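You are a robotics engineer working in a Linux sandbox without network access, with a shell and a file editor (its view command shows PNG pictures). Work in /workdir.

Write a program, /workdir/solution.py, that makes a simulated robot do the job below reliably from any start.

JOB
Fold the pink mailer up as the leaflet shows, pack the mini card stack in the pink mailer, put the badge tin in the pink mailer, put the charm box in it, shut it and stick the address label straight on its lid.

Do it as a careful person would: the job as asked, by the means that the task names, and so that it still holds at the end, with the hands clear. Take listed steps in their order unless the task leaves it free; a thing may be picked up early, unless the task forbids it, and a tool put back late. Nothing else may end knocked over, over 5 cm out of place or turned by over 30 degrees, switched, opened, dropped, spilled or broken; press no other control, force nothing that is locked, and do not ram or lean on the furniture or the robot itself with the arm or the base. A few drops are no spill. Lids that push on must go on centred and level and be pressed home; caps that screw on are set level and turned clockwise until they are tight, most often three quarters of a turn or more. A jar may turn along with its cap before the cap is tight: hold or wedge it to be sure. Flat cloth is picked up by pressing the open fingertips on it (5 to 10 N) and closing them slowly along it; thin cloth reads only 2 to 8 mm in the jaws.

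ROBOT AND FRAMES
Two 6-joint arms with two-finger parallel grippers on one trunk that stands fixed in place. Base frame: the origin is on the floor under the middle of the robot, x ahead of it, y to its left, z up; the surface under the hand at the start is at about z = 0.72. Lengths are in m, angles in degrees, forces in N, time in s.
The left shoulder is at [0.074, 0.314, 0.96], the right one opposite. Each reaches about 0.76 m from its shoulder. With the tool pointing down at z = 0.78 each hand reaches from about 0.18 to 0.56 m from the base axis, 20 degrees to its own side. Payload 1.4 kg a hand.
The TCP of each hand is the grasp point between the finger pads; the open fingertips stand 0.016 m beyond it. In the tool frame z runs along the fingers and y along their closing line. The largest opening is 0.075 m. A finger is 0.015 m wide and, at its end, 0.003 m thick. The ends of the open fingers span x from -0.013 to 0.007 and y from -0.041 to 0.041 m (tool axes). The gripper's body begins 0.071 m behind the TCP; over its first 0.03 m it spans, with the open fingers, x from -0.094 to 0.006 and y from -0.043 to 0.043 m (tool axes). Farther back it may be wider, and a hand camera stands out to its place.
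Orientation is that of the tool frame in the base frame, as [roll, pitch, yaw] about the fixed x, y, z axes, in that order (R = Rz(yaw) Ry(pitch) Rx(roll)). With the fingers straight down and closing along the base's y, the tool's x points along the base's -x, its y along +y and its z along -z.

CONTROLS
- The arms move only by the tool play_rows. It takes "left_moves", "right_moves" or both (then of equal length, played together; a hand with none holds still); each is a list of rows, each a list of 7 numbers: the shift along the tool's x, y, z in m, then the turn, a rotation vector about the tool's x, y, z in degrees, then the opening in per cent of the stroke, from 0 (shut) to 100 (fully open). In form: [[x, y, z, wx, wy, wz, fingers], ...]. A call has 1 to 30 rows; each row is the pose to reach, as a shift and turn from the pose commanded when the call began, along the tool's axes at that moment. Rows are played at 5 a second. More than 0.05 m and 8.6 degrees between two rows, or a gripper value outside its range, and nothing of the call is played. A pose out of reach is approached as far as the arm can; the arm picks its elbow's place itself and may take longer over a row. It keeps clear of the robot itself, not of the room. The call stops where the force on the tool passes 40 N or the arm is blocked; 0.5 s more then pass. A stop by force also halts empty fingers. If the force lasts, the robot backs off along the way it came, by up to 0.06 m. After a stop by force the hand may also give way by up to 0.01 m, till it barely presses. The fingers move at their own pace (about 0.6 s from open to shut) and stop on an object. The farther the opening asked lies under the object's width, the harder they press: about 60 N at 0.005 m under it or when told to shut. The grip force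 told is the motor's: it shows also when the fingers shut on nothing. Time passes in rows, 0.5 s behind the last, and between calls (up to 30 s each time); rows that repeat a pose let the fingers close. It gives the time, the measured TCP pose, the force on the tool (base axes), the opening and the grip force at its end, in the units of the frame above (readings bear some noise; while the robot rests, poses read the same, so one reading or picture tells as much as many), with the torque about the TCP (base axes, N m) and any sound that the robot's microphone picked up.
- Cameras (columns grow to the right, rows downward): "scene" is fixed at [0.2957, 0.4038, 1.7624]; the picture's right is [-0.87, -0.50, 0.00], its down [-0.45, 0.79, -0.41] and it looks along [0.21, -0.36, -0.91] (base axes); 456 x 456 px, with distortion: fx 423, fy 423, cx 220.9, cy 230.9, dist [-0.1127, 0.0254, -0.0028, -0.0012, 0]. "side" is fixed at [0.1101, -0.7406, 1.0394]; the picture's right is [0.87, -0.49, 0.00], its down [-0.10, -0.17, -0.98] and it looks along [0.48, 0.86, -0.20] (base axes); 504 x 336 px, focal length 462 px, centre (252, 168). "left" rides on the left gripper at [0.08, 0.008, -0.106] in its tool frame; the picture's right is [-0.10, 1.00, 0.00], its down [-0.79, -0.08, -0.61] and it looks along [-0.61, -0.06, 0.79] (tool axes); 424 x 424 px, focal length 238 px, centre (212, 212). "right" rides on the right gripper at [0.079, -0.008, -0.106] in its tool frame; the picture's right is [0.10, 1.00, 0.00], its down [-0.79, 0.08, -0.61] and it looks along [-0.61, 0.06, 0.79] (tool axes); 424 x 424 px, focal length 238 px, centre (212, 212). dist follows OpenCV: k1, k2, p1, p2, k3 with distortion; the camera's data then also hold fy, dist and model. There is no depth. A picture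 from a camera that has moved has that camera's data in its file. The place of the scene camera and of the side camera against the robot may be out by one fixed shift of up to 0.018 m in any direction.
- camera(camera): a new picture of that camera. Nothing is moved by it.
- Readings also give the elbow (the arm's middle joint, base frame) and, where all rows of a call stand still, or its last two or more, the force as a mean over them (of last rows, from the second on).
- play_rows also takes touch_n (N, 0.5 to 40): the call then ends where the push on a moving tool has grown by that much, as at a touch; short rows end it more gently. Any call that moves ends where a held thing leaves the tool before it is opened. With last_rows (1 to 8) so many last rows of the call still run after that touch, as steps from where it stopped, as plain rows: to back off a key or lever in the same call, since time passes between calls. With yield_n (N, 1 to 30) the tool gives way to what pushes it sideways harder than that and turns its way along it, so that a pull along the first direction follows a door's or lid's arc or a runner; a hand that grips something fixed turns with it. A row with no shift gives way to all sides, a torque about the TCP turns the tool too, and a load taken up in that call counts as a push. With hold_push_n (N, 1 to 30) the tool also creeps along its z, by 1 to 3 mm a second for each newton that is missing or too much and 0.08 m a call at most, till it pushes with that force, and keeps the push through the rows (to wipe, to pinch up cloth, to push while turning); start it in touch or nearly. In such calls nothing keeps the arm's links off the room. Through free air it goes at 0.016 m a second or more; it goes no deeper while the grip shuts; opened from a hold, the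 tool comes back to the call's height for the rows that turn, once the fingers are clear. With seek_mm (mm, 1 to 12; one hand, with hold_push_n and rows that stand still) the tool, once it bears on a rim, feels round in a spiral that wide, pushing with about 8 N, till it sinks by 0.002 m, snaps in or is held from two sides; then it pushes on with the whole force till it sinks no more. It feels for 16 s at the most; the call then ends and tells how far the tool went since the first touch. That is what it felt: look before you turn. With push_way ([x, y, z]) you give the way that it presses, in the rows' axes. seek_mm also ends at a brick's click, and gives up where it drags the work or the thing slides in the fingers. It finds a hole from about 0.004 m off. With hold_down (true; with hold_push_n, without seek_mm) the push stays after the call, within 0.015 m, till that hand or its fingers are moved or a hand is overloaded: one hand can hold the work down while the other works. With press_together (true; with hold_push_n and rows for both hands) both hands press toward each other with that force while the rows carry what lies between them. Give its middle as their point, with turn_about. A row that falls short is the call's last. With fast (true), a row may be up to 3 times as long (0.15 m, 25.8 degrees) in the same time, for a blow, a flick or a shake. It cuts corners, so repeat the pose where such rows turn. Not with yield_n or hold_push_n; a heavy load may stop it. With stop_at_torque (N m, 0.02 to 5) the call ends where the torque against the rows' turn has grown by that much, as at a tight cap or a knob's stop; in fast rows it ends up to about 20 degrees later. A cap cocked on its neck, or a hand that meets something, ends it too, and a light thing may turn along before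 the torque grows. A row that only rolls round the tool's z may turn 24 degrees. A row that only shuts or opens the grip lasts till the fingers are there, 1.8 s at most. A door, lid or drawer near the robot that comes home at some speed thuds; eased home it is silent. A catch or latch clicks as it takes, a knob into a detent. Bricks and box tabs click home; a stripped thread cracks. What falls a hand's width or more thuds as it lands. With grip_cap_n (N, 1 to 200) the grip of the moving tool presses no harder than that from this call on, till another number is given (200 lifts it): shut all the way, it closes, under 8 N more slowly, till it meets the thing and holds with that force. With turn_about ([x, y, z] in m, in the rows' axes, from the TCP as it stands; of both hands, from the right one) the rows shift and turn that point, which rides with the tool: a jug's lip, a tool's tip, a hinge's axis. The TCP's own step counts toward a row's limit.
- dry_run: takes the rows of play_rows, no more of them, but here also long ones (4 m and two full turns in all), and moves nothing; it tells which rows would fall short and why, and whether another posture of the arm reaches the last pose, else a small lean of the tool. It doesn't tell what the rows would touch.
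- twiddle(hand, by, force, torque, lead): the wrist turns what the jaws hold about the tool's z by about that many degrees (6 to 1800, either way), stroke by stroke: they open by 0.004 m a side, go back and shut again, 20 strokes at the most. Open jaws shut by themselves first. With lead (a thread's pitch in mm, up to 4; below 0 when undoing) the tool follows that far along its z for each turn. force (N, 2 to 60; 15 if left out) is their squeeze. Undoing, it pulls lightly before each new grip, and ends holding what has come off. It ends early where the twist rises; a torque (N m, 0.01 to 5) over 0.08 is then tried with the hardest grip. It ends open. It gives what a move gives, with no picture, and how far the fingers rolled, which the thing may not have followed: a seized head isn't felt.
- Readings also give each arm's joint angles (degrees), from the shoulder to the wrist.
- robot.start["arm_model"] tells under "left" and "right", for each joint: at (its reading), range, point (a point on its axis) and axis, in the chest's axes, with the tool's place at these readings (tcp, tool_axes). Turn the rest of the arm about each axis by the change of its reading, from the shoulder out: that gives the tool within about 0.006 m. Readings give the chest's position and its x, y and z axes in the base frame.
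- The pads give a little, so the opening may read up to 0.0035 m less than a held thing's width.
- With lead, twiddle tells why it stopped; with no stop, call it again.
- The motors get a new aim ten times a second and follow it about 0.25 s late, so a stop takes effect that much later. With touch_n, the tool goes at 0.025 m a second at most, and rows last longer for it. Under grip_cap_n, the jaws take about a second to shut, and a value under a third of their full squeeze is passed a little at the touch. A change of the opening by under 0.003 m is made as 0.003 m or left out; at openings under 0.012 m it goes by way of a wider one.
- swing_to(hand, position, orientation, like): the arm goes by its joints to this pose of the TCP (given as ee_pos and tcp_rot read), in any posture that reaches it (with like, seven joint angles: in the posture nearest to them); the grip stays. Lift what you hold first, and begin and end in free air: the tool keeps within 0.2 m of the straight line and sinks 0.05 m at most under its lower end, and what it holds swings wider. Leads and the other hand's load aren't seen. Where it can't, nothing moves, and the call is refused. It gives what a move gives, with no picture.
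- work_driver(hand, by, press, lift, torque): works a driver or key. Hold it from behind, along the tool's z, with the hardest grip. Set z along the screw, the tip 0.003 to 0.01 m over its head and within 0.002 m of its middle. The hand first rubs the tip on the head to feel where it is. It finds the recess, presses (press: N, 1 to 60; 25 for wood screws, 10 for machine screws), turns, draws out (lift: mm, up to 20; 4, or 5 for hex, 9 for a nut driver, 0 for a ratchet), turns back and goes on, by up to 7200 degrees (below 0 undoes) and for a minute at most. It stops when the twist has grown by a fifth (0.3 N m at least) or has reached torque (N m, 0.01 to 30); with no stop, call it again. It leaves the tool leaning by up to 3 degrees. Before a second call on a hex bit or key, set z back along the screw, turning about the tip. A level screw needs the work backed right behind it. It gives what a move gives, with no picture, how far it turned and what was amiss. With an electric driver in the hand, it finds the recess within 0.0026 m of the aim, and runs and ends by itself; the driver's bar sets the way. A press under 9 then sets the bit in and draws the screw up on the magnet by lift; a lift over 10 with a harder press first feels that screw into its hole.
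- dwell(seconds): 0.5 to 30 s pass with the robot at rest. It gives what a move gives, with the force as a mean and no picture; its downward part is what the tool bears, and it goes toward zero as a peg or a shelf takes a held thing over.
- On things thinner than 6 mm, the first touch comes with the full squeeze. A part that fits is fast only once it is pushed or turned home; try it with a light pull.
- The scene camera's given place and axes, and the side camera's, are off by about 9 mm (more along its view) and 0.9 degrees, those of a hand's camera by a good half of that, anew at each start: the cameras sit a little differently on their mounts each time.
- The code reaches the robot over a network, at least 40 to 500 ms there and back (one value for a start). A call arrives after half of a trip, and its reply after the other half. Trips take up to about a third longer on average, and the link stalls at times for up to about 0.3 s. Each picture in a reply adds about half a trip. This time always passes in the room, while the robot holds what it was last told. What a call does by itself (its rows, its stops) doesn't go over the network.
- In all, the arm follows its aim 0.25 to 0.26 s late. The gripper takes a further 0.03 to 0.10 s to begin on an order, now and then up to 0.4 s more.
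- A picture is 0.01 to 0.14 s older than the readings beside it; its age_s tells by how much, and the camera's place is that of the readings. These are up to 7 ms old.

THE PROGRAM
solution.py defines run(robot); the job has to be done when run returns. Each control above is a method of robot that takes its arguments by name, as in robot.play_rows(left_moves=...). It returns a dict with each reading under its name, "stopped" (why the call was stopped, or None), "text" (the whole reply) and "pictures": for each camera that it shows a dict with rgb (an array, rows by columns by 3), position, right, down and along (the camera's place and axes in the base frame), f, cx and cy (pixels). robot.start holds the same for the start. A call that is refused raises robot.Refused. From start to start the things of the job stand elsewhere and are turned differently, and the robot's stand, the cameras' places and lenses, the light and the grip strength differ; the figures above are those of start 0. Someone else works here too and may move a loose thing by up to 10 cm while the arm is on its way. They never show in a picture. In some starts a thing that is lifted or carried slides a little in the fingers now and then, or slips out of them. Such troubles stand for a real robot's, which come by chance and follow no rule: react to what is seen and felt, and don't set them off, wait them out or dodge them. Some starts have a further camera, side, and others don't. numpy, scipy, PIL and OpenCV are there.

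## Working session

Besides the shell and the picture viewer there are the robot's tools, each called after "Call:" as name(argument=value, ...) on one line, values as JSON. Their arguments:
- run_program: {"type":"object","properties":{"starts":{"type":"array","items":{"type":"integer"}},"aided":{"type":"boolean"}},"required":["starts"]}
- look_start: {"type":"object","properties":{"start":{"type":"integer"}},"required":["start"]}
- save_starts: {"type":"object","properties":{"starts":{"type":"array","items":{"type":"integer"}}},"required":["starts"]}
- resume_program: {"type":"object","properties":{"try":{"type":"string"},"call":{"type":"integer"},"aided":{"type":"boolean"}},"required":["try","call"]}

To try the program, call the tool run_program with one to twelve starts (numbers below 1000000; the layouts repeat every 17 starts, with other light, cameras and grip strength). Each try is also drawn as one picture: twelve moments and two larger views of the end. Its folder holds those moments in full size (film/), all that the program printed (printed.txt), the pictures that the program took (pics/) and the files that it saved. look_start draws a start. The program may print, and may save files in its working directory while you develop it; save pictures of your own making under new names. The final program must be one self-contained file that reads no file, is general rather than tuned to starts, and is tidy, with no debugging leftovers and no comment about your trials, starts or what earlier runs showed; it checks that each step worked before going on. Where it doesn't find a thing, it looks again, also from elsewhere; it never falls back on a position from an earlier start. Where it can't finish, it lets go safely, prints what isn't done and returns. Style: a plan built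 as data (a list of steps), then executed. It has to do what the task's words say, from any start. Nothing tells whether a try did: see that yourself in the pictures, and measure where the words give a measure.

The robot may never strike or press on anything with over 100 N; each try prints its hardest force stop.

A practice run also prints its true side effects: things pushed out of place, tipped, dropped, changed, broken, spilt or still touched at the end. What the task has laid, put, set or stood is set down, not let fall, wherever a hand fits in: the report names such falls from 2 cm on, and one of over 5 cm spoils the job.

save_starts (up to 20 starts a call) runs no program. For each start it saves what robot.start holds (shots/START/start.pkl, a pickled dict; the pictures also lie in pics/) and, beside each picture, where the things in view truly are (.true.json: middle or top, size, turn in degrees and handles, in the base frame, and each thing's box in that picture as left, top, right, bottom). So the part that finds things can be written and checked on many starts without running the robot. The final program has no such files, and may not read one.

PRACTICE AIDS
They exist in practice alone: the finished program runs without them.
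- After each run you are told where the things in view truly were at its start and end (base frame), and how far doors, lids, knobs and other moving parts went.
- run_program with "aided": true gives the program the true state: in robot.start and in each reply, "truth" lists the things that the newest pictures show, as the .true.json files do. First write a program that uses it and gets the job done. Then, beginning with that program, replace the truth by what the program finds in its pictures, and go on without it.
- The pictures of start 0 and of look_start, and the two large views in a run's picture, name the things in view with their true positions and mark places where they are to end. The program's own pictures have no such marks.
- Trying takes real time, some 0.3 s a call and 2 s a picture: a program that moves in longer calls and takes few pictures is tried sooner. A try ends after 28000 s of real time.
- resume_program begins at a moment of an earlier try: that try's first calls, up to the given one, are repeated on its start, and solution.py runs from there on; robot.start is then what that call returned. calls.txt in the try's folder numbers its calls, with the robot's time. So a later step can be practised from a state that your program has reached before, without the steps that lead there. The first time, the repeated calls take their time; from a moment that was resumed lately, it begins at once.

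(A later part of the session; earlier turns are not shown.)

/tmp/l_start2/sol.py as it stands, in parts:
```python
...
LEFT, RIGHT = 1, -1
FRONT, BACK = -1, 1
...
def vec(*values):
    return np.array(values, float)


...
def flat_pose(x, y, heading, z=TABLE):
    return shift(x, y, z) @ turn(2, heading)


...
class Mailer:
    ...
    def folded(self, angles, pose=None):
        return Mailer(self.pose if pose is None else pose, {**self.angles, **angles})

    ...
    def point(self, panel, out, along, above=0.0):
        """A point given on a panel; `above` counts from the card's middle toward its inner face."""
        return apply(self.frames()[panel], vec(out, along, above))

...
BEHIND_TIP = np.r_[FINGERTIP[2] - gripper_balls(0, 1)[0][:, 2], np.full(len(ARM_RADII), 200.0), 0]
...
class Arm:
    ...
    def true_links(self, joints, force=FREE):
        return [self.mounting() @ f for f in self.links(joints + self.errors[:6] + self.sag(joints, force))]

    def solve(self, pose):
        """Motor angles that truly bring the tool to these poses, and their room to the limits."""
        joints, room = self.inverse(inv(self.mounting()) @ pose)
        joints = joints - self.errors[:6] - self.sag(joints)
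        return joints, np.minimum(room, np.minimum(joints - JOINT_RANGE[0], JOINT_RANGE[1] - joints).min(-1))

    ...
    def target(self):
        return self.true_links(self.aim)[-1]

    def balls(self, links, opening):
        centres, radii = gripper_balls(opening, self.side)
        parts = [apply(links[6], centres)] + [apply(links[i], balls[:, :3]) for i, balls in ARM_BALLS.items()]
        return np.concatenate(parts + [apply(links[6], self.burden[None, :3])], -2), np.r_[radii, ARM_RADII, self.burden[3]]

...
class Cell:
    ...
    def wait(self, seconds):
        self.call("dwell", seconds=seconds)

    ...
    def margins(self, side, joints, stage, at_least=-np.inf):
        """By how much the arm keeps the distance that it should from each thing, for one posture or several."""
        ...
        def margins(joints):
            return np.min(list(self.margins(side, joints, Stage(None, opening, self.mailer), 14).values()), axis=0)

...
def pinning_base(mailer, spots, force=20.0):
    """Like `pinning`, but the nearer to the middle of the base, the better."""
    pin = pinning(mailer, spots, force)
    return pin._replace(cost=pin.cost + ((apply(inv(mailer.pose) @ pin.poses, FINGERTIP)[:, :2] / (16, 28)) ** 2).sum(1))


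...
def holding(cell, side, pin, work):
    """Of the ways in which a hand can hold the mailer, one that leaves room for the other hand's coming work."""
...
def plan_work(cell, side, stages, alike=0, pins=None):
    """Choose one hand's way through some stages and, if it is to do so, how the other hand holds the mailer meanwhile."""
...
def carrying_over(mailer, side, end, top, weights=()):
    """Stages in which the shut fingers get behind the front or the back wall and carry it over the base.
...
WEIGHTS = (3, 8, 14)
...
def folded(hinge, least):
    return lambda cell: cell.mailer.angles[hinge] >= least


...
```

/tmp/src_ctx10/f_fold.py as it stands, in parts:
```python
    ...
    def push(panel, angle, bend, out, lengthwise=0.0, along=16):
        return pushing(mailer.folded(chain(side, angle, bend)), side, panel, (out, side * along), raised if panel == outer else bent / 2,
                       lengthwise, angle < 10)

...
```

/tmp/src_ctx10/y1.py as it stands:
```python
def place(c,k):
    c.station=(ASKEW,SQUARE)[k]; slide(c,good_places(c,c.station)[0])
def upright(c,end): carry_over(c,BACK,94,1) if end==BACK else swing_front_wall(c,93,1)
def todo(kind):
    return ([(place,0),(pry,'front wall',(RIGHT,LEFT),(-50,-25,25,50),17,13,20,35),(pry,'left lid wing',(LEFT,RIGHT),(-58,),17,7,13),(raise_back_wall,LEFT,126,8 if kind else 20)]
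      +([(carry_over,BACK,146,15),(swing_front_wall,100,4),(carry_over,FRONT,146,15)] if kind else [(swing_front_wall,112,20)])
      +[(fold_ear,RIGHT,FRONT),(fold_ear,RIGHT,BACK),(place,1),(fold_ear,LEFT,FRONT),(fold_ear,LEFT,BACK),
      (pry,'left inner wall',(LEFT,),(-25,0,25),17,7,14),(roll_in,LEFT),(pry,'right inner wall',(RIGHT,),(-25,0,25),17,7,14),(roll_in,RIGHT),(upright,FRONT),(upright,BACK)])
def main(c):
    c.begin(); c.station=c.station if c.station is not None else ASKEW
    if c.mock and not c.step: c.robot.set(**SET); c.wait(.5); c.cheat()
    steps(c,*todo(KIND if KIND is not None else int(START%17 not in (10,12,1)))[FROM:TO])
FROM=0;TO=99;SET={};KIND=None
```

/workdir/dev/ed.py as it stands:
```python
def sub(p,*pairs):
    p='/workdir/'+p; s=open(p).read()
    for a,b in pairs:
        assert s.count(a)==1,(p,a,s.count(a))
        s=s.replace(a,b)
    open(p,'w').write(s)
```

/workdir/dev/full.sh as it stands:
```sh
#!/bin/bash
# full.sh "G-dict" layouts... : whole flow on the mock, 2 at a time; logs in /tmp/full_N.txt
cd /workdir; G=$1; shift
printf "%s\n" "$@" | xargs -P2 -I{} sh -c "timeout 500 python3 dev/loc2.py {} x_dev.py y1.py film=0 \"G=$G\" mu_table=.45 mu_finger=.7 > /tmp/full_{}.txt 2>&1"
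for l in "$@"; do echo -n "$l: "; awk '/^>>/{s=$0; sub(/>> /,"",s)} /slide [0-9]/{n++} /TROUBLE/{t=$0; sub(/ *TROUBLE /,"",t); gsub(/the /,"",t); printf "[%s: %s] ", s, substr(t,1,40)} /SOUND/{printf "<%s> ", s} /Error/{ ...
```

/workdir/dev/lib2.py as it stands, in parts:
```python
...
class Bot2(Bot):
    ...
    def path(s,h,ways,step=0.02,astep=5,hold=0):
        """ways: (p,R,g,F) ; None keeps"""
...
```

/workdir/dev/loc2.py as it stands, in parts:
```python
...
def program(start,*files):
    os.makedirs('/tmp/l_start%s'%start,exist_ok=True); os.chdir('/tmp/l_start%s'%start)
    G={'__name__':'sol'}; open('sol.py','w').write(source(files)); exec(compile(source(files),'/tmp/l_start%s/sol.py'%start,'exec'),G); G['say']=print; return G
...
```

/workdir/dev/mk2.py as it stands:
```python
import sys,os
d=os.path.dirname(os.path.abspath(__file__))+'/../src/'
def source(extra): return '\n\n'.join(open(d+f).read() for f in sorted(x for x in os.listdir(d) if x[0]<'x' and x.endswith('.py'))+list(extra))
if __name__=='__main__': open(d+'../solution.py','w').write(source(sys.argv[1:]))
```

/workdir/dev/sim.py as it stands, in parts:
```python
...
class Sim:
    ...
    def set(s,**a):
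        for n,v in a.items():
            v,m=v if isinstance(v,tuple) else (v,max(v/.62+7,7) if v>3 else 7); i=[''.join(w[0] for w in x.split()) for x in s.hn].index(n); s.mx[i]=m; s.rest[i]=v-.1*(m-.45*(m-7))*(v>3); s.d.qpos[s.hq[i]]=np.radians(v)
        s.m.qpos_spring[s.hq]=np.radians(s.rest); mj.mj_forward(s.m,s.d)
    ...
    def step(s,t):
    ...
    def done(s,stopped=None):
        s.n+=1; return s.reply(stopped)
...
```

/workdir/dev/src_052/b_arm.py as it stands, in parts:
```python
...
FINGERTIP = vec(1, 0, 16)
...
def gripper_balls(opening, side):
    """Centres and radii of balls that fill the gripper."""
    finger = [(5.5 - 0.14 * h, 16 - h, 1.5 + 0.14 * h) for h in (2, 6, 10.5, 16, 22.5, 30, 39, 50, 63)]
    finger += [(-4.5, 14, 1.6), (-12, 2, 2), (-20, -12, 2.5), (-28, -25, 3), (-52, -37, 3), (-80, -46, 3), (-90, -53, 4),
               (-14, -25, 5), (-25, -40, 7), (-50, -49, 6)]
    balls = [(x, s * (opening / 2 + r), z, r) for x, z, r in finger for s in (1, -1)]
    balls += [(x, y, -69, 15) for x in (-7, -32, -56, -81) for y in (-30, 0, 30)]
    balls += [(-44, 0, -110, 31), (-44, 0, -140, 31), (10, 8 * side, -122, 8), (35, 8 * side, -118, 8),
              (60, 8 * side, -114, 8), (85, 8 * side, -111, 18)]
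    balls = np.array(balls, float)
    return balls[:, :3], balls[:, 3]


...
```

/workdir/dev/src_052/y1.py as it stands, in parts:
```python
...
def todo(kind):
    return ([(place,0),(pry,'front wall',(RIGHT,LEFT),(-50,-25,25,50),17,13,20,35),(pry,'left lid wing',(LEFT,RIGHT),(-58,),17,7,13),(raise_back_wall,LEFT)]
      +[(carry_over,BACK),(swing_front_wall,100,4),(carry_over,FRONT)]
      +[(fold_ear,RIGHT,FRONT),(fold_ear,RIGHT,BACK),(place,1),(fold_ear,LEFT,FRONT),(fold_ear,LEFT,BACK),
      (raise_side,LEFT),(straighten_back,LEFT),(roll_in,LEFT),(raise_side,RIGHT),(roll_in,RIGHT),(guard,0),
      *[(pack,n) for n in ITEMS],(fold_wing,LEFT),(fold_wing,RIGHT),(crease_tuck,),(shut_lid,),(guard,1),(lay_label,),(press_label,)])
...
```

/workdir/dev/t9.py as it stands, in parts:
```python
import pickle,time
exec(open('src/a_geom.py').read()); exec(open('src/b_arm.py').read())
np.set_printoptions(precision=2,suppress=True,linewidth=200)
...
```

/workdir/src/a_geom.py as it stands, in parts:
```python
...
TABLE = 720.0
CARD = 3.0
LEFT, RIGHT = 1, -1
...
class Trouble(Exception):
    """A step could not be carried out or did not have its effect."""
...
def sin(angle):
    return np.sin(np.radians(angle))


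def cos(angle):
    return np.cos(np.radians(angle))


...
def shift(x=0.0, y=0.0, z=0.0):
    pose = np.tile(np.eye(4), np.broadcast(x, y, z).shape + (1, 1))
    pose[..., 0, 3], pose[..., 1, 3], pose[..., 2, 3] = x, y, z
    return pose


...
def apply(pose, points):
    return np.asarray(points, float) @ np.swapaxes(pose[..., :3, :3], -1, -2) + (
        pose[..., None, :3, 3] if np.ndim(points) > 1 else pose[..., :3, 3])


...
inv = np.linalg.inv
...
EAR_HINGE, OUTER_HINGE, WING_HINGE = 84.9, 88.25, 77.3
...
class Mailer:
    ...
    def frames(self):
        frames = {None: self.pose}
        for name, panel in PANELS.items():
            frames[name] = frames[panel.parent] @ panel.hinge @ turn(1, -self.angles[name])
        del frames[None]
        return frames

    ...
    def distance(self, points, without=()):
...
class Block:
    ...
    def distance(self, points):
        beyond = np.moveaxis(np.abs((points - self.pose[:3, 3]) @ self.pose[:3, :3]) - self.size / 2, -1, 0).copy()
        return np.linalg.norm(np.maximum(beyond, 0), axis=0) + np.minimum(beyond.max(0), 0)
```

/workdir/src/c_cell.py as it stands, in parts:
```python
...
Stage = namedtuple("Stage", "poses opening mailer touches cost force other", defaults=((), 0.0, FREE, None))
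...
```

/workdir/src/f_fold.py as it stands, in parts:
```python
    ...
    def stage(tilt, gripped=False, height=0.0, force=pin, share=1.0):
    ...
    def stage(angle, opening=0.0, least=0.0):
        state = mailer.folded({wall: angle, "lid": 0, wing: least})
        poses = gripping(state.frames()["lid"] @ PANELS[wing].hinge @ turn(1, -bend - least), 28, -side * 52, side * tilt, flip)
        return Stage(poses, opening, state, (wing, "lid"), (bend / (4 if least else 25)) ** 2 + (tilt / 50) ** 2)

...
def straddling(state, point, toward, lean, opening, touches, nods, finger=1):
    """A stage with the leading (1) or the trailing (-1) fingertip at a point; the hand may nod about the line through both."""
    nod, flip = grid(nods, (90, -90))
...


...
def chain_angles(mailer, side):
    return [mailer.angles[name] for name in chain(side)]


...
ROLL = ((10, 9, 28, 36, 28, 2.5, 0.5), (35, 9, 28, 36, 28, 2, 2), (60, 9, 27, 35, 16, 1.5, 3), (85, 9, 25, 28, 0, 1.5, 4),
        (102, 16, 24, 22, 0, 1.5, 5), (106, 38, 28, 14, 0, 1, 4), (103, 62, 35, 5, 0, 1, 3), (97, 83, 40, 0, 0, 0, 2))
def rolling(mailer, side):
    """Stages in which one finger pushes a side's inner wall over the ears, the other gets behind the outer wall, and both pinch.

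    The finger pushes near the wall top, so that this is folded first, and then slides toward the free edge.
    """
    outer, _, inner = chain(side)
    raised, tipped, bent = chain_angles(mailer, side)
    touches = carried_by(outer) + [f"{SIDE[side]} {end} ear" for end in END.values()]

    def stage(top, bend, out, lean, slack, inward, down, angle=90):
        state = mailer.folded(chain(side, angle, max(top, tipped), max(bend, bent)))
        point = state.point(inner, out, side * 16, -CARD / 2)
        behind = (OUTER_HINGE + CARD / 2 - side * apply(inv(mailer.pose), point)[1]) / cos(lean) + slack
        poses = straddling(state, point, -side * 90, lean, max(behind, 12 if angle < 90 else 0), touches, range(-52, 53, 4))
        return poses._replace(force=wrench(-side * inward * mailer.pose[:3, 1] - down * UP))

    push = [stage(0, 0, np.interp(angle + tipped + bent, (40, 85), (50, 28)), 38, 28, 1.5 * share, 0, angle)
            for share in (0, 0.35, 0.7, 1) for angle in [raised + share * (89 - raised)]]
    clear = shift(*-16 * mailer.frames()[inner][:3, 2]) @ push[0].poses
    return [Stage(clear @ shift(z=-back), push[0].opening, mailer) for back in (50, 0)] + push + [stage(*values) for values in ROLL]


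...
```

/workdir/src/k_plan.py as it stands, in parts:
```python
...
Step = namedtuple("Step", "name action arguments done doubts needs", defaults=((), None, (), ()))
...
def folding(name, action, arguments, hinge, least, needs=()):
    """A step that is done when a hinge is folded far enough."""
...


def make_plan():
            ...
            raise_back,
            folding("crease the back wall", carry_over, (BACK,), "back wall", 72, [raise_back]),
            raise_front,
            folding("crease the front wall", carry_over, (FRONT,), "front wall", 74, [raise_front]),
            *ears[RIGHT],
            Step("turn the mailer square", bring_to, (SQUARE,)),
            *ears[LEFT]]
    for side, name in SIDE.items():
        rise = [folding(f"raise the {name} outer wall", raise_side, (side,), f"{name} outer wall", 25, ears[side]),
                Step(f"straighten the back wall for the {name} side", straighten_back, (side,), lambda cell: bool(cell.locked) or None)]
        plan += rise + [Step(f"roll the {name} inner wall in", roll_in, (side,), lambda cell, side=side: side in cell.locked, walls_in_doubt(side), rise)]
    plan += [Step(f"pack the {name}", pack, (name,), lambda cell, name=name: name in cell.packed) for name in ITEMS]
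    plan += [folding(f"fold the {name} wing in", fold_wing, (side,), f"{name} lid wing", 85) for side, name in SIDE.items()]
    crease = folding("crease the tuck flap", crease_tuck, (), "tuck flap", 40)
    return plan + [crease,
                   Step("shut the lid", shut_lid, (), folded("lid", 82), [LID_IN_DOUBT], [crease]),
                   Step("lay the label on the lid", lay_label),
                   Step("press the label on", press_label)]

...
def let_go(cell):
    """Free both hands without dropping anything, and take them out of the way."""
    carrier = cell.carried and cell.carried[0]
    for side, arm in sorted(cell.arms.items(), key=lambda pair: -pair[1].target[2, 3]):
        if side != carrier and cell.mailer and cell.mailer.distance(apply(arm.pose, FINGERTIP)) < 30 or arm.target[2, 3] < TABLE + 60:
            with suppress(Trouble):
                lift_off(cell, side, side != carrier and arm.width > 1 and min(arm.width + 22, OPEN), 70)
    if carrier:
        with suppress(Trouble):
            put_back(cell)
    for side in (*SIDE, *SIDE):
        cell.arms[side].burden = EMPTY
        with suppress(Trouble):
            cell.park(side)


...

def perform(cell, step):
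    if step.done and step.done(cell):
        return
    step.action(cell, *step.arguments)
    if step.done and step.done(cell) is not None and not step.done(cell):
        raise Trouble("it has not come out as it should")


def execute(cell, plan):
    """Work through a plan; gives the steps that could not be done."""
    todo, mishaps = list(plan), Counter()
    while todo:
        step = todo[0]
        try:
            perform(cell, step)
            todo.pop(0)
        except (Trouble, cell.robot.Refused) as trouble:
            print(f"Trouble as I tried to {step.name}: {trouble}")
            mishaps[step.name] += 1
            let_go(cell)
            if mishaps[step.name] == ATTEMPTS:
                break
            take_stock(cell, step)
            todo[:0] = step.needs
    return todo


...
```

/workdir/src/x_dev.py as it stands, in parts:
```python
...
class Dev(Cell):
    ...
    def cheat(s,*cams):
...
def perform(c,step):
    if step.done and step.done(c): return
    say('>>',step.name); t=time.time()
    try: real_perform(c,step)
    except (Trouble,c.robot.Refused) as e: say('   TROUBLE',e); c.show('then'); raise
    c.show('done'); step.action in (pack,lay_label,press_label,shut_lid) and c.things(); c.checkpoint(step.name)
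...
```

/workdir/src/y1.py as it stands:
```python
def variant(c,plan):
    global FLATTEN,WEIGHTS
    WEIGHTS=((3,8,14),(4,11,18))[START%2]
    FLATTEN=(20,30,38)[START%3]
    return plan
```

```bash
cd /workdir/dev; python3 - <<'E'
from ed import sub
sub('src/k_plan.py',
('''        rise = [folding(f"raise the {name} outer wall", raise_side, (side,), f"{name} outer wall", 25, ears[side]),
                Step(f"straighten the back wall for the {name} side", straighten_back, (side,), lambda cell: bool(cell.locked) or None)]
''','''        rise = [folding(f"raise the {name} outer wall", raise_side, (side,), f"{name} outer wall", 25, ears[side])]
        rise += [Step("straighten the back wall", straighten_back, (side,))] * (side == LEFT)
'''),
('''def perform(cell, step):
    if step.done and step.done(cell):
        return
    step.action(cell, *step.arguments)
    if step.done and step.done(cell) is not None and not step.done(cell):
        raise Trouble("it has not come out as it should")
''','''def perform(cell, step):
    step.action(cell, *step.arguments)
    if step.done and not step.done(cell):
        raise Trouble("it has not come out as it should")
'''),
('''            todo[:0] = step.needs
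''','''            todo[:1] = [] if step.done and step.done(cell) else [need for need in step.needs if not (need.done and need.done(cell))] + [step]
'''),
('''        if side != carrier and cell.mailer and cell.mailer.distance(apply(arm.pose, FINGERTIP)) < 30 or arm.target[2, 3] < TABLE + 60:
''','''        at_mailer = side != carrier and cell.mailer and cell.mailer.distance(apply(arm.pose, FINGERTIP)) < 30
        if at_mailer or arm.target[2, 3] < TABLE + 60:
'''))
sub('src/x_dev.py',("    if step.done and step.done(c): return\n",""))
sub('src/f_fold.py',
('''        behind = (OUTER_HINGE + CARD / 2 - side * apply(inv(mailer.pose), point)[1]) / cos(lean) + slack
        poses = straddling(state, point, -side * 90, lean, max(behind, 12 if angle < 90 else 0), touches, range(-52, 53, 4))
''','''        behind = (apply(inv(state.frames()[outer]), point)[2] + CARD / 2) / sin(angle + lean)
        poses = straddling(state, point, -side * 90, lean, behind + slack * fresh, touches, range(-52, 53, 4))
'''),
('''    raised, tipped, bent = chain_angles(mailer, side)
''','''    raised, tipped, bent = chain_angles(mailer, side)
    fresh = np.interp(tipped + bent, (25, 60), (1, 0))
'''),
('''    push = [stage(0, 0, np.interp(angle + tipped + bent, (40, 85), (50, 28)), 38, 28, 1.5 * share, 0, angle)
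            for share in (0, 0.35, 0.7, 1) for angle in [raised + share * (89 - raised)]]
    clear = shift(*-16 * mailer.frames()[inner][:3, 2]) @ push[0].poses
    return [Stage(clear @ shift(z=-back), push[0].opening, mailer) for back in (50, 0)] + push + [stage(*values) for values in ROLL]
''','''    push = [stage(0, 0, np.interp(angle + tipped + bent, (40, 85), (50, 28)), 38, slack, 1.5 * share, 0, angle)
            for share, slack in ((0, 12), (0.35, 12), (0.7, 12), (1, 26)) for angle in [raised + share * (89 - raised)]]
    clear = shift(*-16 * fresh * mailer.frames()[inner][:3, 2]) @ push[0].poses
    return ([Stage(clear @ shift(z=-back), push[0].opening + 26 * (1 - fresh), mailer) for back in (50, 0)]
            + push + [stage(*values) for values in ROLL])
'''))
E
cd ..; grep -n "class Mailer" -A48 src/a_geom.py | head -70; cat dev/r2.py | head -30
```

```text
167:class Mailer:
168-    """Where the mailer stands and how far each of its hinges is folded."""
169-
170-    def __init__(self, pose, angles=None):
171-        self.pose = pose
172-        self.angles = {**dict.fromkeys(PANELS, 0.0), **(angles or {})}
173-
174-    def folded(self, angles, pose=None):
175-        return Mailer(self.pose if pose is None else pose, {**self.angles, **angles})
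176-
177-    def frames(self):
178-        frames = {None: self.pose}
179-        for name, panel in PANELS.items():
180-            frames[name] = frames[panel.parent] @ panel.hinge @ turn(1, -self.angles[name])
181-        del frames[None]
182-        return frames
183-
184-    def point(self, panel, out, along, above=0.0):
185-        """A point given on a panel; `above` counts from the card's middle toward its inner face."""
186-        return apply(self.frames()[panel], vec(out, along, above))
187-
188-    def distance(self, points, without=()):
189-        nearest = np.full(points.shape[:-1], np.inf)
190-        for name, frame in self.frames().items():
191-            if name not in without:
192-                local = (points - frame[:3, 3]) @ frame[:3, :3]
193-                nearest = np.minimum(nearest, np.hypot(np.maximum(beside(name, local), 0), local[..., 2]))
194-        return nearest - CARD / 2
195-
196-
197-class Block:
198-    """An upright box that the arms have to keep clear of."""
199-
200-    def __init__(self, pose, size):
201-        self.pose, self.size = pose, np.asarray(size, float)
202-
203-    def distance(self, points):
204-        beyond = np.moveaxis(np.abs((points - self.pose[:3, 3]) @ self.pose[:3, :3]) - self.size / 2, -1, 0).copy()
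205-        return np.linalg.norm(np.maximum(beyond, 0), axis=0) + np.minimum(beyond.max(0), 0)
"""r2.py case... ; case = python dict args: mu,peak,my,dy,dz,W,ch,G,hoist"""
import sys,os,io,contextlib,re; sys.path.insert(0,os.path.dirname(os.path.abspath(__file__)))
from multiprocessing import Pool
def one(case):
    k=dict(l=6,mu=.7,peak=.15,my=1,dy=0,dz=0,W=(89,86),ch=((44,82),(0,7),(0,7)),G={},hoist=0,side=1,film=0,pose=(.4,-.056,6.6),log=None); k.update(eval('dict(%s)'%case))
    os.environ.update(PEAK=str(k['peak']),MY=str(k['my']))
    from loc2 import Sim,program,np
    s=Sim(k['l'],pose=k['pose'],mu_table=.45,mu_finger=k['mu']); G=program('6','x_dev.py'); G.update(k['G']); s.filming=k['film']; s.log=k['log']
    G['say']=print if k.get('say') else lambda *a: None; c=G['CELL']=G['Dev'](s); c.begin(); c.station=G['SQUARE']; side=k['side']; p='lr'[side<0]
    ch=((0,7),(0,7),(0,7)) if k['hoist'] else k['ch']
    s.set(fw=(k['W'][0],140),bw=(k['W'][1],140),rfe=88,rbe=88,lfe=88,lbe=88,llw=-3,**dict(zip((p+'ow',p+'wt',p+'iw'),ch))); c.wait(1); c.cheat()
    def look(c,*a,**kw): c.cheat(); c.mailer=c.mailer.folded({},c.mailer.pose@G['shift'](0,side*k['dy'],k['dz'])) if c.arms[-side].force.any() else c.mailer
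    G['look']=look; o=[]; S=G['SIDE'][side]
    def trace(tag,*a):
        A=s.ang(); o.append('/'.join('%.0f'%A[S+x] for x in(' outer wall',' wall top',' inner wall'))+('*' if c.sounds else '')+(' e%.0f'%e if (e:=max(A[S+' front ear'],A[S+' back ear']))>95 else ''))
    c.trace=trace; A=s.ang(); o.append('W%.0f,%.0f'%(A['front wall'],A['back wall']))
    try:
        if k['hoist']: G['raise_side'](c,side); o.append('|'); G['straighten_back'](c,side); o.append('W%.0f'%s.ang()['back wall'])
        G['roll_in'](c,side)
    except G['Trouble'] as e: o.append(str(e)[:50])
    A=s.ang(); t=s.truth()[0]; o.append('W%.0f,%.0f mv%.0f'%(A['front wall'],A['back wall'],1000*np.hypot(t['centre'][0]-k['pose'][0],t['centre'][1]-k['pose'][1])))
    if s.film: s.sheet('/workdir/v/a.png')
    return f'{case:28s} '+' '.join(o)
if __name__=='__main__':
    with Pool(2) as p:
        for r in p.imap(one,sys.argv[1:]): print(r,flush=True)
```

```bash
cd /workdir; sed -i "s/c.begin(); c.station=G\['SQUARE'\]/G['find_everything'](c); c.station=G['SQUARE']/" dev/r2.py; time python3 dev/r2.py "" "ch=((55,90),(37,67),(70,115))" "ch=((55,90),(37,67),(70,115)),dy=3" "ch=((55,90),(37,67),(70,115)),dy=-3" "ch=((55,90),(25,50),(45,80))" "ch=((55,90),(50,88),(55,95))" "ch=((55,90),(15,30),(20,40))" "ch=((55,90),(37,67),(70,115)),mu=.4" 2>&1 | cut -c1-260
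```

```text
                             W88,86 41/-0/-0 89/4/4 90/13/10 90/31/13 90/51/13 90/69/25 90/73/48 89/75/70 89/79/85 89/82/98* 89/83/90* W90,83 mv1
ch=((55,90),(37,67),(70,115)) W88,86 53/35/66 90/35/68 90/36/68 90/37/68 85/48/86 88/63/91 88/73/87 89/76/92 89/69/104 90/71/109 90/68/113 90/67/113 90/75/105 90/75/105 89/67/103 W85,80 mv1
ch=((55,90),(37,67),(70,115)),dy=3 W88,86 53/34/65 86/35/69 89/36/68 88/37/69 85/47/85 88/59/94 88/70/89 89/72/95 89/67/106 90/68/111 90/66/113 90/67/112 90/71/110 90/70/110 89/66/105 W85,79 mv1
ch=((55,90),(37,67),(70,115)),dy=-3 W88,86 53/36/67 90/34/68 90/37/68 90/37/69 88/48/86 88/62/93 88/72/88 89/72/96 89/67/105 90/68/111 90/68/113 90/67/113 90/71/110 90/70/110 89/64/103 W85,80 mv1
ch=((55,90),(25,50),(45,80)) W88,86 the arms cannot get at the work W87,79 mv43
ch=((55,90),(50,88),(55,95)) W88,86 53/48/52 90/47/53 90/49/53 90/49/53 86/59/63 87/70/75 88/78/82 89/76/87 89/76/89 89/79/100* 89/80/90* W87,82 mv1
ch=((55,90),(15,30),(20,40)) W88,86 52/13/18 87/18/23 88/19/24 88/25/33 89/35/44 90/60/48 90/68/58 89/73/73 89/78/87 89/80/99* 89/81/90* W89,83 mv1
ch=((55,90),(37,67),(70,115)),mu=.4 W88,86 53/35/66 89/35/69 90/37/69 90/38/69 86/48/87 88/60/94 88/76/84 89/81/87 89/69/104 90/71/109 90/68/112 90/68/112 90/70/110 90/69/111 89/65/104 W85,80 mv1
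real	0m32.230s
user	1m0.239s
sys	0m0.214s
```

```bash
cd /workdir; time dev/full.sh "{'TRIES':2}" 2 5 7 9
```

```text
2: [roll the left inner wall in: arms cannot get at work] [roll the left inner wall in: arms cannot get at work] END roll the left inner wall in t666 slides 18  [(lcap6, left_lid_wing), (lcap6, lid), (lcap6, tuck_flap), (lf-1_1, front_wall), (rcap7, tuck_flap), (rf-1_1, front_wall), (rf1_1, front_wall), (rf1_1, right_front_ear), (rrail, lid)]
5: <roll the left inner wall in> <roll the right inner wall in> END press the label on t1027 slides 9  [(lf-1_0, badge tin), (lf-1_0, charm box), (lf-1_0, mini card stack), (lf-1_1, front_wall), (lf-1_1, left_inner_wall), (lf-1_1, tuck_flap), (lf1_0, badge tin), (lf1_0, charm box), (lf1_0, mini card stack), (lf1_1, front_wall), (lf1_1, tuck_flap), (lrail, lid), (rcap3, tuck_flap), (rf-1_1, front_wall), (rf-1_1, tuck_flap), (rf1_1, front_wall), (rf1_1, right_front_ear), (rf1_1, right_inner_wall), (rf1_1, tuck_flap), (rrail, right_lid_wing)]
7: [roll the left inner wall in: arms cannot get at work] [roll the left inner wall in: arms cannot get at work] END roll the left inner wall in t676 slides 18  [(lcap6, left_lid_wing), (lcap6, lid), (lcap6, tuck_flap), (lf-1_1, front_wall), (lrail, table), (rcap7, tuck_flap), (rf-1_1, front_wall), (rf1_1, front_wall), (rf1_1, right_front_ear), (rrail, front_wall), (rrail, tuck_flap)]
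9: [crease the front wall: a move ended early (force on right)] [roll the left inner wall in: arms cannot get at work] [roll the left inner wall in: arms cannot get at work] END roll the left inner wall in t634 slides 15  [(lcap3, tuck_flap), (lcap6, left_lid_wing), (lcap6, lid), (lcap6, tuck_flap), (lf-1_1, front_wall), (rcap3, tuck_flap), (rf-1_1, front_wall), (rf1_1, front_wall), (rf1_1, right_front_ear), (rrail, right_front_ear), (rrail, tuck_flap)]
real	8m52.764s
user	14m33.739s
sys	0m0.727s
```

```bash
cd /workdir; grep -B12 -A3 -m1 "NO WAY left" <(sed -n '/>> raise the left outer/,$p' /tmp/full_2.txt) | cut -c1-220;  python3 dev/r2.py "ch=((55,90),(25,50),(45,80)),say=1,G={'VERBOSE':2,'arranged':lambda *a:exit()}" 2>&1 | cut -c1-200 | head -24
```

```text
>> raise the left outer wall
   NO WAY left [ 339. -165.   15.]
   NO WAY left [340. -90.  25.]
   NO WAY left [ 340. -130.   20.]
   NO WAY left [325. -50.  30.]
Still running in the background as job /tmp/bash_jobs.1000/e8ba46d9faaf (pid 17945).
```

```bash
cd /workdir; kill -- -$(cat /tmp/bash_jobs.1000/e8ba46d9faaf/pid); sed -n '/>> raise the left outer/,$p' /tmp/full_2.txt | cut -c1-200 | grep -v "NO WAY" | head -30; grep -c "NO WAY" /tmp/full_2.txt; grep -c "NO WAY" /tmp/full_7.txt;  grep -c "NO WAY" /tmp/full_9.txt
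```

```text
>> raise the left outer wall
   thread left 0.3s room 7 effort 5 {'mailer': (-1, 2)} -2/-80/66 0/-82/60
   thread right 0.2s room 6 effort 6 {} -89/87/30 -89/87/30
   slide 150 [-101.   -31.2   35.3]
   thread left 0.1s room 10 effort 0 {} -91/-66/16 -126/-102/16
   thread right 0.1s room 37 effort 0 {} 90/-0/7 55/-35/7
   slide 3 [-1.2 -0.9  0.7]
   thread left 0.3s room 12 effort 5 {'mailer': (-2, 1)} -2/-80/62 0/-82/60
   thread right 0.2s room 7 effort 5 {} -89/87/30 -89/87/30
#171 t569 lifted tip[-63.7 -31.6 115.5] err[-1.3 -0.7 -1.6] F[ 5.5 -1.3 -3.1] w2.9 lag [2. 0.] | [ 441.7 -170.3  792.6] -19.3 2.3 fw=74 bw=56 l=37 lfe=93 lbe=92 llw=-28 rfe=90 rbe=89
#172 t572 under tip[-22.4 195.   37.5] err[-0.4  0.2 -0.4] F[2.8 3.4 2.1] w0.0 lag [9. 1.] | [ 441.5 -170.5  791.7] -19.4 3.4 fw=73 bw=56 l=37 lfe=92 lbe=92 llw=-28 rfe=90 rbe=89
#173 t575 down tip[-54.2 -30.9  43.7] err[-0.6 -0.1  0.2] F[-2.3  0.8 20. ] w2.9 lag [54. 10.] | [ 443.2 -169.5  722.3] -19.2 0.5 fw=88 bw=57 l=37 lfe=92 lbe=92 low=16 lwt=6.0 liw=5.6 llw=-28 rfe=90 r
#174 t580 up tip[-22.7  99.5 110.7] err[-0.7  0.3 -2.3] F[11.9  3.3 -2.1] w-0.0 lag [9. 1.] | [ 443.  -169.3  721.9] -19.1 0.3 fw=88 bw=57 l=37 lfe=92 lbe=92 low=82 lwt=4.8 liw=4.3 llw=-28 rfe=90 rbe=
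   thread left 0.1s room 8 effort 0 {} 79/-71/24
#178 t592 done | [ 442.9 -169.3  721.4] -19.0 0.0 fw=88 bw=58 l=37 lfe=92 lbe=91 low=48 llw=-28 rfe=90 rbe=89
>> straighten the back wall
   thread left 0.1s room 7 effort 29 {'mailer': (-10, 2)} 6/-110/62 0/-115/60
   thread right 0.1s room 23 effort 35 {'mailer': (-11, 2)} -89/87/30
   thread left 0.2s room 7 effort 29 {'mailer': (-10, 2)} 6/-110/62 0/-115/60
   thread right 0.1s room 23 effort 35 {'mailer': (-11, 2)} -89/87/30
   thread left 0.2s room 7 effort 8 {'mailer': (-4, 2)} -10/-120/57 -20/-120/48
   thread right 0.1s room 37 effort 35 {'mailer': (-11, 2)} -89/87/30
   thread left 0.3s room 7 effort 8 {'mailer': (-4, 2)} -10/-120/57 -20/-120/48
   thread right 0.1s room 37 effort 35 {'mailer': (-11, 2)} -89/87/30
   thread left 0.2s room 16 effort 18 {'mailer': (-7, 2)} -2/-115/57 0/-115/60
   thread right 0.1s room 36 effort 35 {'mailer': (-11, 2)} -89/87/30
   thread left 0.3s room 16 effort 18 {'mailer': (-7, 2)} -2/-115/57 0/-115/60
   thread right 0.1s room 36 effort 35 {'mailer': (-11, 2)} -89/87/30
   thread left 0.2s room 8 effort 4 {} -18/-130/57 -20/-131/60
   thread right 0.1s room 35 effort 35 {'mailer': (-11, 2)} -89/87/30
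217
213
200
```

```bash
cd /workdir; for l in 2 7 9; do echo "== $l"; grep -v "NO WAY" /tmp/full_$l.txt | awk '/^>>/{s=$0} {if ($0 ~ / l=[1-9][0-9]/ && !f) {f=1; print s; print p3; print p2; print p1; print $0} p3=p2;p2=p1;p1=$0}' | cut -c1-220; done
```

```text
== 2
>> crease the front wall
   thread right 1.4s room 25 effort 15 {} -100/45/36 -100/30/24
   thread left 0.6s room 20 effort 61 {'mailer': (-12, 0), 'other arm': (-7, 4)} -180/-120/12
   thread left 0.7s room 13 effort 30 {'beam': (-2, 1), 'mailer': (-1, 2)} -100/-100/0 -100/-0/12
#101 t289 in tip[-105.6  -55.5   35.9] err[-0.3  0.1  0.3] F[-1.5 -2.3  5.6] w-0.0 lag [5. 1.] | [ 352.4 -126.7  721.5] 29.4 0.1 fw=55 bw=37 l=65 llw=-28
== 7
>> crease the front wall
   thread right 1.2s room 41 effort 16 {} -80/22/36 -80/-0/24
   thread left 0.5s room 27 effort 51 {'mailer': (-12, 0)} -180/-120/12
   thread left 0.6s room 16 effort 31 {} -180/-60/12 -180/-30/24
#105 t307 in tip[-105.2  -56.5   35. ] err[-0.2  0.1  0.2] F[-1.5 -0.8  4.1] w-0.0 lag [6. 1.] | [ 431.  -137.2  722. ] 40.5 0.6 fw=56 bw=38 l=65 llw=-23
== 9
>> crease the front wall
   thread right 1.1s room 29 effort 16 {} -100/45/36 -100/30/24
   thread left 0.5s room 14 effort 45 {'mailer': (-11, 13)} -180/-120/12
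   thread left 0.6s room 25 effort 27 {} -100/-0/12 -100/-0/24
#105 t307 in tip[-106.9  -56.6   34.4] err[ 0.1 -0.2  0.2] F[-0.8 -2.4  5.2] w-0.0 lag [6. 1.] | [380.2 -65.5 721.6] 31.3 0.2 fw=54 bw=38 l=65 llw=-13
```

```bash
cd /workdir; sed -n '/>> crease the front/,/>> fold the right front/p' /tmp/full_9.txt | cut -c1-200 | grep -v "NO WAY" | head -20; timeout 200 python3 dev/loc2.py 9 x_dev.py y1.py film=1.5 "win=(285,309)" "G={'TO':8,'TRIES':1}" mu_table=.45 mu_finger=.7 | tail -3 | cut -c1-200
```

```text
>> crease the front wall
   thread right 0.7s room 29 effort 16 {} -100/45/36 -100/30/24
   thread left 0.5s room 14 effort 45 {'mailer': (-11, 13)} -180/-120/12
   thread right 1.1s room 29 effort 16 {} -100/45/36 -100/30/24
   thread left 0.5s room 14 effort 45 {'mailer': (-11, 13)} -180/-120/12
   thread left 0.6s room 25 effort 27 {} -100/-0/12 -100/-0/24
#105 t307 in tip[-106.9  -56.6   34.4] err[ 0.1 -0.2  0.2] F[-0.8 -2.4  5.2] w-0.0 lag [6. 1.] | [380.2 -65.5 721.6] 31.3 0.2 fw=54 bw=38 l=65 llw=-13
#106 t311 over tip[-22.5 -48.   34. ] err[-6.8 -8.  -1.2] F[-13.2  -2.6  12.1] w-0.1 lag [13.  1.] | [381.5 -65.4 721.4] 32.1 0.0 fw=136 bw=38 l=65 lfe=-2.4 llw=-13 rfe=-2.4
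#107 t312 bear tip[-22.2 -47.3  32.6] err[-8.3 -7.3 -0.4] F[-5.9 -6.6  9.1] w-0.1 lag [9. 2.] | [381.5 -65.4 721.4] 32.1 0.0 fw=136 bw=38 l=65 lfe=-3.1 llw=-13 rfe=-3.1
#108 t313 bear tip[-21.8 -47.2  32.2] err[-9.9 -7.2  1.6] F[-19.4  -3.4  26.1] w-0.1 lag [27.  3.] | [381.5 -65.4 721.4] 32.1 0.0 fw=136 bw=38 l=65 lfe=-3.8 llw=-13 rfe=-3.8
   [sim #109] row 1 {'left': [2.4, 0.5, 20.4, 0.2, -0.0, 0.1], 'right': [-16.9, -13.7, 34.0, -0.1, -1.2, -0.6]} {('table', 'base'): np.float64(32.6), ('table', 'left_outer_wall'): np.float64(9.5), ('t
   STOP #109 force on right []
   TROUBLE a move ended early (force on right)
#111 t317 then | [381.6 -65.4 721.4] 32.1 0.0 fw=134 bw=38 l=65 lfe=-1.8 llw=-13 rfe=-1.8
Trouble as I tried to crease the front wall: a move ended early (force on right)
   thread right 0.2s room 34 effort 0 {} 106/-34/24
>> fold the right front ear in
#115 t329 END | [384.9 -65.8 721.4] 33.7 0.0 fw=80 bw=54 l=38 llw=-13
UNDONE 1 crease the front wall
near {'d': 0.015, 'who': ('right_cap7', 'beam'), 'call': 93} hits [('lcap6', 'left_lid_wing'), ('lcap6', 'lid'), ('lcap6', 'tuck_flap'), ('lf-1_1', 'front_wall'), ('rrail', 'right_front_ear'), ('rrail
```

View /workdir/v/a.png

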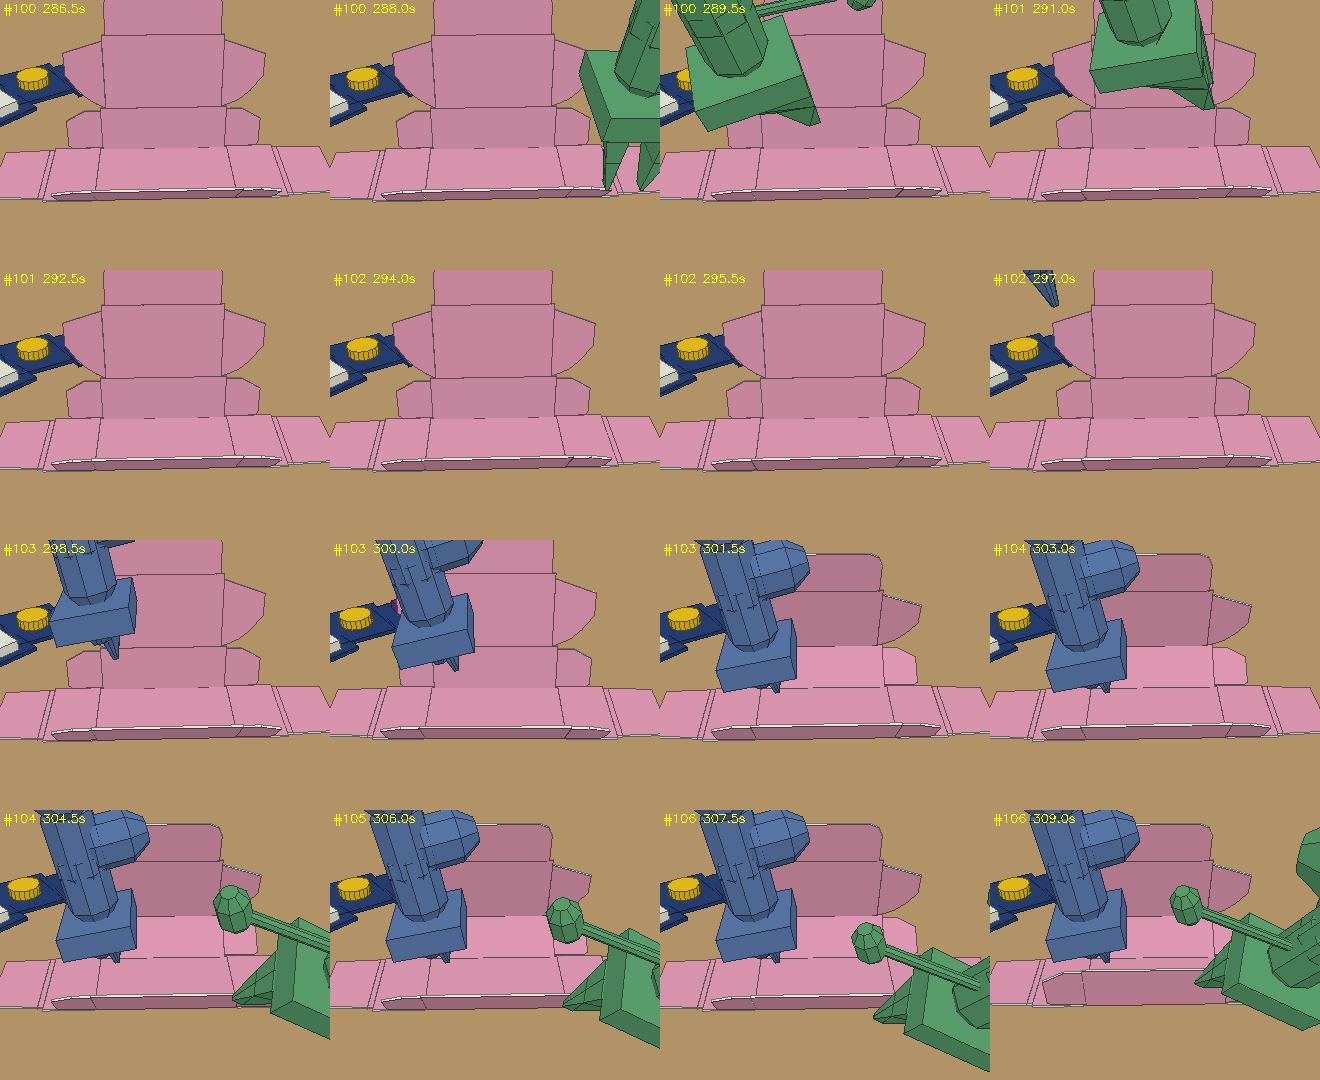

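```bash
cd /workdir; grep -n "cap" dev/sim.py | cut -c1-330 | head; grep -n "CAPS\|def caps" -r dev/*.py | cut -c1-250 | head
```

```text
43:sh=lambda n:n[0]+n.split('_',1)[1] if '_f1' in n or '_f-' in n or '_cap' in n or 'rail' in n else ''.join(w[0] for w in n.split('_')) if '_' in n else n
64:            ch=s.ch[h]; caps=hands_model(ch,h); o=''; prev=np.zeros(3)
67:                for j,(k,a,b,r) in enumerate(caps):
68:                    if k==i: o+=f'<geom name="{h}_cap{j}" class="arm" type="capsule" fromto="{f(a-ch.pt[i])} {f(b-ch.pt[i])}" size="{r}"/>'
98:        s.aim={h:s.ch[h].at.copy() for h in H}; s.flt={h:s.aim[h].copy() for h in H}; s.cmd={h:s.ch[h].fk(s.aim[h]) for h in H}; s.g={h:100. for h in H}; s.gf=dict(s.g); s.cap={h:60 for h in H}
106:    def snap(s): return pickle.dumps(({k:getattr(s,k) for k in('rest','mx','aim','flt','cmd','g','gf','cap','latched','n')},s.d.qpos.copy(),s.d.qvel.copy(),s.d.time))
120:                s.gf[h]+=np.clip(s.g[h]-s.gf[h],-3.4 if s.gf[h]>20 else -1,3.4); D.ctrl[12+k]=s.gf[h]*.000375; M.actuator_forcerange[12+k,0]=-2*min(30,s.cap[h])
145:        pairs=[(a,b) for a in G['left'] for b in G['right']]+[(a,M.geom('beam').id) for h in H for a in G[h] if 'cap0' not in M.geom(a).name]
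173:    def play_rows(s,left_moves=None,right_moves=None,fast=False,grip_cap_n=None,touch_n=None):
178:            if grip_cap_n: s.cap[h]=min(60,grip_cap_n)
```

```bash
cd /workdir; grep -rn "def hands_model" -A14 dev/*.py | cut -c1-300 | head -24
cat > /tmp/t1.py <<'E'
import sys; sys.path.insert(0,'/workdir/dev')
from loc2 import *
s=Sim(9,pose=(.38,-.0655,31.3),mu_table=.45,mu_finger=.7); G=program('9','x_dev.py'); c=G['CELL']=G['Dev'](s); G['find_everything'](c)
s.set(fw=(54,100),bw=(84,140),llw=-28); c.wait(1); c.cheat(); globals().update({k:v for k,v in G.items() if k[0]!='_' and k!='s'})
spots = vec((12, 20), (12, 42), (24, 25), (24, 48), (33, 52)); end=FRONT; side=RIGHT
w=plan_work(c, side, carrying_over(c.mailer, side, end, 141, WEIGHTS), 2, pinning_base(c.mailer, spots * (-end, -side)))
a=c.arms[LEFT]
for back in (0,15,30,45,60):
    q=a.solve(w.pin.poses@shift(z=-back))[0]; ce,r=a.balls(a.true_links(q),0); d=c.mailer.distance(ce)-r; k=np.flatnonzero(BEHIND_TIP>75); i=k[d[k].argmin()]
    print(back,i,len(r),d[i].round(),apply(inv(c.mailer.pose),ce[i]),r[i],c.margins(LEFT,q,w.pin)['mailer'])
print(apply(inv(c.mailer.pose),c.mailer.point('tuck flap',55,0)))
E
timeout 100 python3 /tmp/t1.py
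```

```text
dev/sim.py:39:def hands_model(ch,h):
dev/sim.py-40-    """Capsules (link index, a, b, radius) in the model's reference posture."""
dev/sim.py-41-    p=ch.pt; t=lambda *v: ch.tcp+ch.R0@A(*v); up=np.cross(ch.ax[2],p[3]-p[2]); up/=np.linalg.norm(up); up*=np.sign(up[2]); cy=.008 if h=='left' else -.008
dev/sim.py-42-    return [(1,p[1],p[2],.036),(2,p[2]+0.03*up,p[3],.033),(3,p[3]-.012*ch.ax[3],p[3]+.012*ch.ax[3],.033),(3,p[4]-.012*ch.ax[4],p[4]+.01*ch.ax[4],.031),(4,t(-.044,0,-.2),t(-.044,0,-.15),.03),(5,t(-.044,0,-.15),t(-.044,0,-.105),.03),(5,t(-.02,cy,-.125),t(.07,cy,-.112),.005),(5,t(.08,cy,-
dev/sim.py-43-sh=lambda n:n[0]+n.split('_',1)[1] if '_f1' in n or '_f-' in n or '_cap' in n or 'rail' in n else ''.join(w[0] for w in n.split('_')) if '_' in n else n
dev/sim.py-44-class Refused(Exception): pass
dev/sim.py-45-class Sim:
dev/sim.py-46-    Refused=Refused
dev/sim.py-47-    def __init__(s,layout=6,pose=None,err=0,seed=0,mu_table=0.6,mu_card=0.4,mu_finger=1.0,items=True):
dev/sim.py-48-        s.layout=layout; s.S0=S=pickle.load(open(f'{HERE}/../shots/{layout}/start.pkl','rb')); s.T0=TR=truth_of(layout); s.rng=np.random.default_rng(seed)
dev/sim.py-49-        s.ch={h:Chain(S['arm_model'][h],np.array(S['chest position'])) for h in H}
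dev/sim.py-50-        m=TR['pink mailer']; x,y,az=pose or (m['centre'][0],m['centre'][1],m['yaw']+90)
dev/sim.py-51-        meshes=[]; s.col={}
dev/sim.py-52-        def mesh(n,v): meshes.append(f'<mesh name="{n}" vertex="{f(v)}"/>'); return n
dev/sim.py-53-        def body(n):
   thread right 0.8s room 31 effort 14 {} -100/45/36 -100/30/24
   NO WAY left [380. -66.  31.]Traceback (most recent call last):
  File "/tmp/t1.py", line 6, in <module>
    w=plan_work(c, side, carrying_over(c.mailer, side, end, 141, WEIGHTS), 2, pinning_base(c.mailer, spots * (-end, -side)))
  File "/tmp/l_start9/sol.py", line 1286, in plan_work
    pin = holding(cell, -side, pins, way)
  File "/tmp/l_start9/sol.py", line 1271, in holding
    return cell.choose(side, stages)[0]
           ~~~~~~~~~~~^^^^^^^^^^^^^^
  File "/tmp/l_start9/sol.py", line 546, in choose
    return picks(stages, self.thread(side, stages, len(stages) - 1))
                         ~~~~~~~~~~~^^^^^^^^^^^^^^^^^^^^^^^^^^^^^^^
  File "/tmp/l_start9/sol.py", line 2404, in thread
    def thread(s,side,stages,alike=0): return s.planned(Cell.thread,side,stages,alike)
                                              ~~~~~~~~~^^^^^^^^^^^^^^^^^^^^^^^^^^^^^^^
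  File "/tmp/l_start9/sol.py", line 2411, in planned
    try: r=f(s,side,stages,*a)
           ~^^^^^^^^^^^^^^^^^^
  File "/tmp/l_start9/sol.py", line 558, in thread
    raise Trouble(f"no clear way for the {SIDE[side]} hand")
sol.Trouble: no clear way for the left hand
```

```bash
cd /workdir/dev; python3 - <<'E'
from ed import sub
sub('src/b_arm.py',('''    balls += [(-44, 0, -110, 31), (-44, 0, -140, 31), (10, 8 * side, -122, 8), (35, 8 * side, -118, 8),
              (60, 8 * side, -114, 8), (85, 8 * side, -111, 18)]
''','''    balls += [(-44, 0, -110, 31), (-44, 0, -140, 31), (85, 8 * side, -111, 18)]
    balls += [(x, 8 * side, 0.16 * x - 123.6, 8) for x in (-4, 13, 30, 46, 61)]
'''))
E
cd ..; cat > /tmp/t1.py <<'E'
import sys; sys.path.insert(0,'/workdir/dev')
from loc2 import *
s=Sim(9,pose=(.38,-.0655,31.3),mu_table=.45,mu_finger=.7); G=program('9','x_dev.py'); c=G['CELL']=G['Dev'](s); G['find_everything'](c)
s.set(fw=(54,100),bw=(84,140),llw=-5); c.wait(1); c.cheat(); globals().update({k:v for k,v in G.items() if k[0]!='_' and k!='s'})
c.blocks={}
for P in [(380,-66,31),(395,-65,20),(340,-150,20),(400,-50,4)]:
  for bw in (80,85):
    c.mailer=c.mailer.folded({'back wall':bw},flat_pose(*P)); print(P,bw)
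    for side in (RIGHT,LEFT):
        spots = vec((12, 20), (12, 42), (24, 25), (24, 48), (33, 52),(6,0),(6,24),(6,48),(12,62)); end=FRONT
        G['say']=lambda *a:None
        try:
            w=plan_work(c, side, carrying_over(c.mailer, side, end, 141, WEIGHTS), 2, pinning_base(c.mailer, spots * (-end, -side)))
            G['say']=print; holding(c,-side,pinning_base(c.mailer, spots * (-end, -side)),w.stages); print('   ',side,round(w.effort),apply(inv(c.mailer.pose)@w.pin.poses,FINGERTIP))
        except Trouble as e: print('   ',side,e)
E
timeout 100 python3 /tmp/t1.py
```

```text
(380, -66, 31) 80
   thread left 0.9s room 31 effort 37 {'mailer': (-9, 0)} -120/-100/48
    -1 52 [12.  62.   6.8]
    1 no clear way for the right hand
(380, -66, 31) 85
    -1 no clear way for the left hand
    1 no clear way for the right hand
(395, -65, 20) 80
   thread left 0.9s room 61 effort 36 {'mailer': (-9, 13)} -120/-90/24
    -1 51 [24.  48.   4.8]
    1 no clear way for the right hand
(395, -65, 20) 85
    -1 no clear way for the left hand
    1 no clear way for the right hand
(340, -150, 20) 80
   thread left 0.7s room 60 effort 38 {'mailer': (-9, 13), 'other arm': (-2, 3)} -120/-90/24
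    -1 53 [24.  48.   4.8]
    1 no clear way for the right hand
(340, -150, 20) 85
    -1 no clear way for the left hand
    1 no clear way for the right hand
(400, -50, 4) 80
   thread left 0.9s room 67 effort 28 {'mailer': (-8, 7)} -80/-60/24
    -1 44 [24.  48.   4.8]
    1 no clear way for the right hand
(400, -50, 4) 85
   thread left 0.8s room 44 effort 52 {'mailer': (-11, 7)} -120/-60/24
    -1 67 [33.  52.   4.4]
    1 no clear way for the right hand
```

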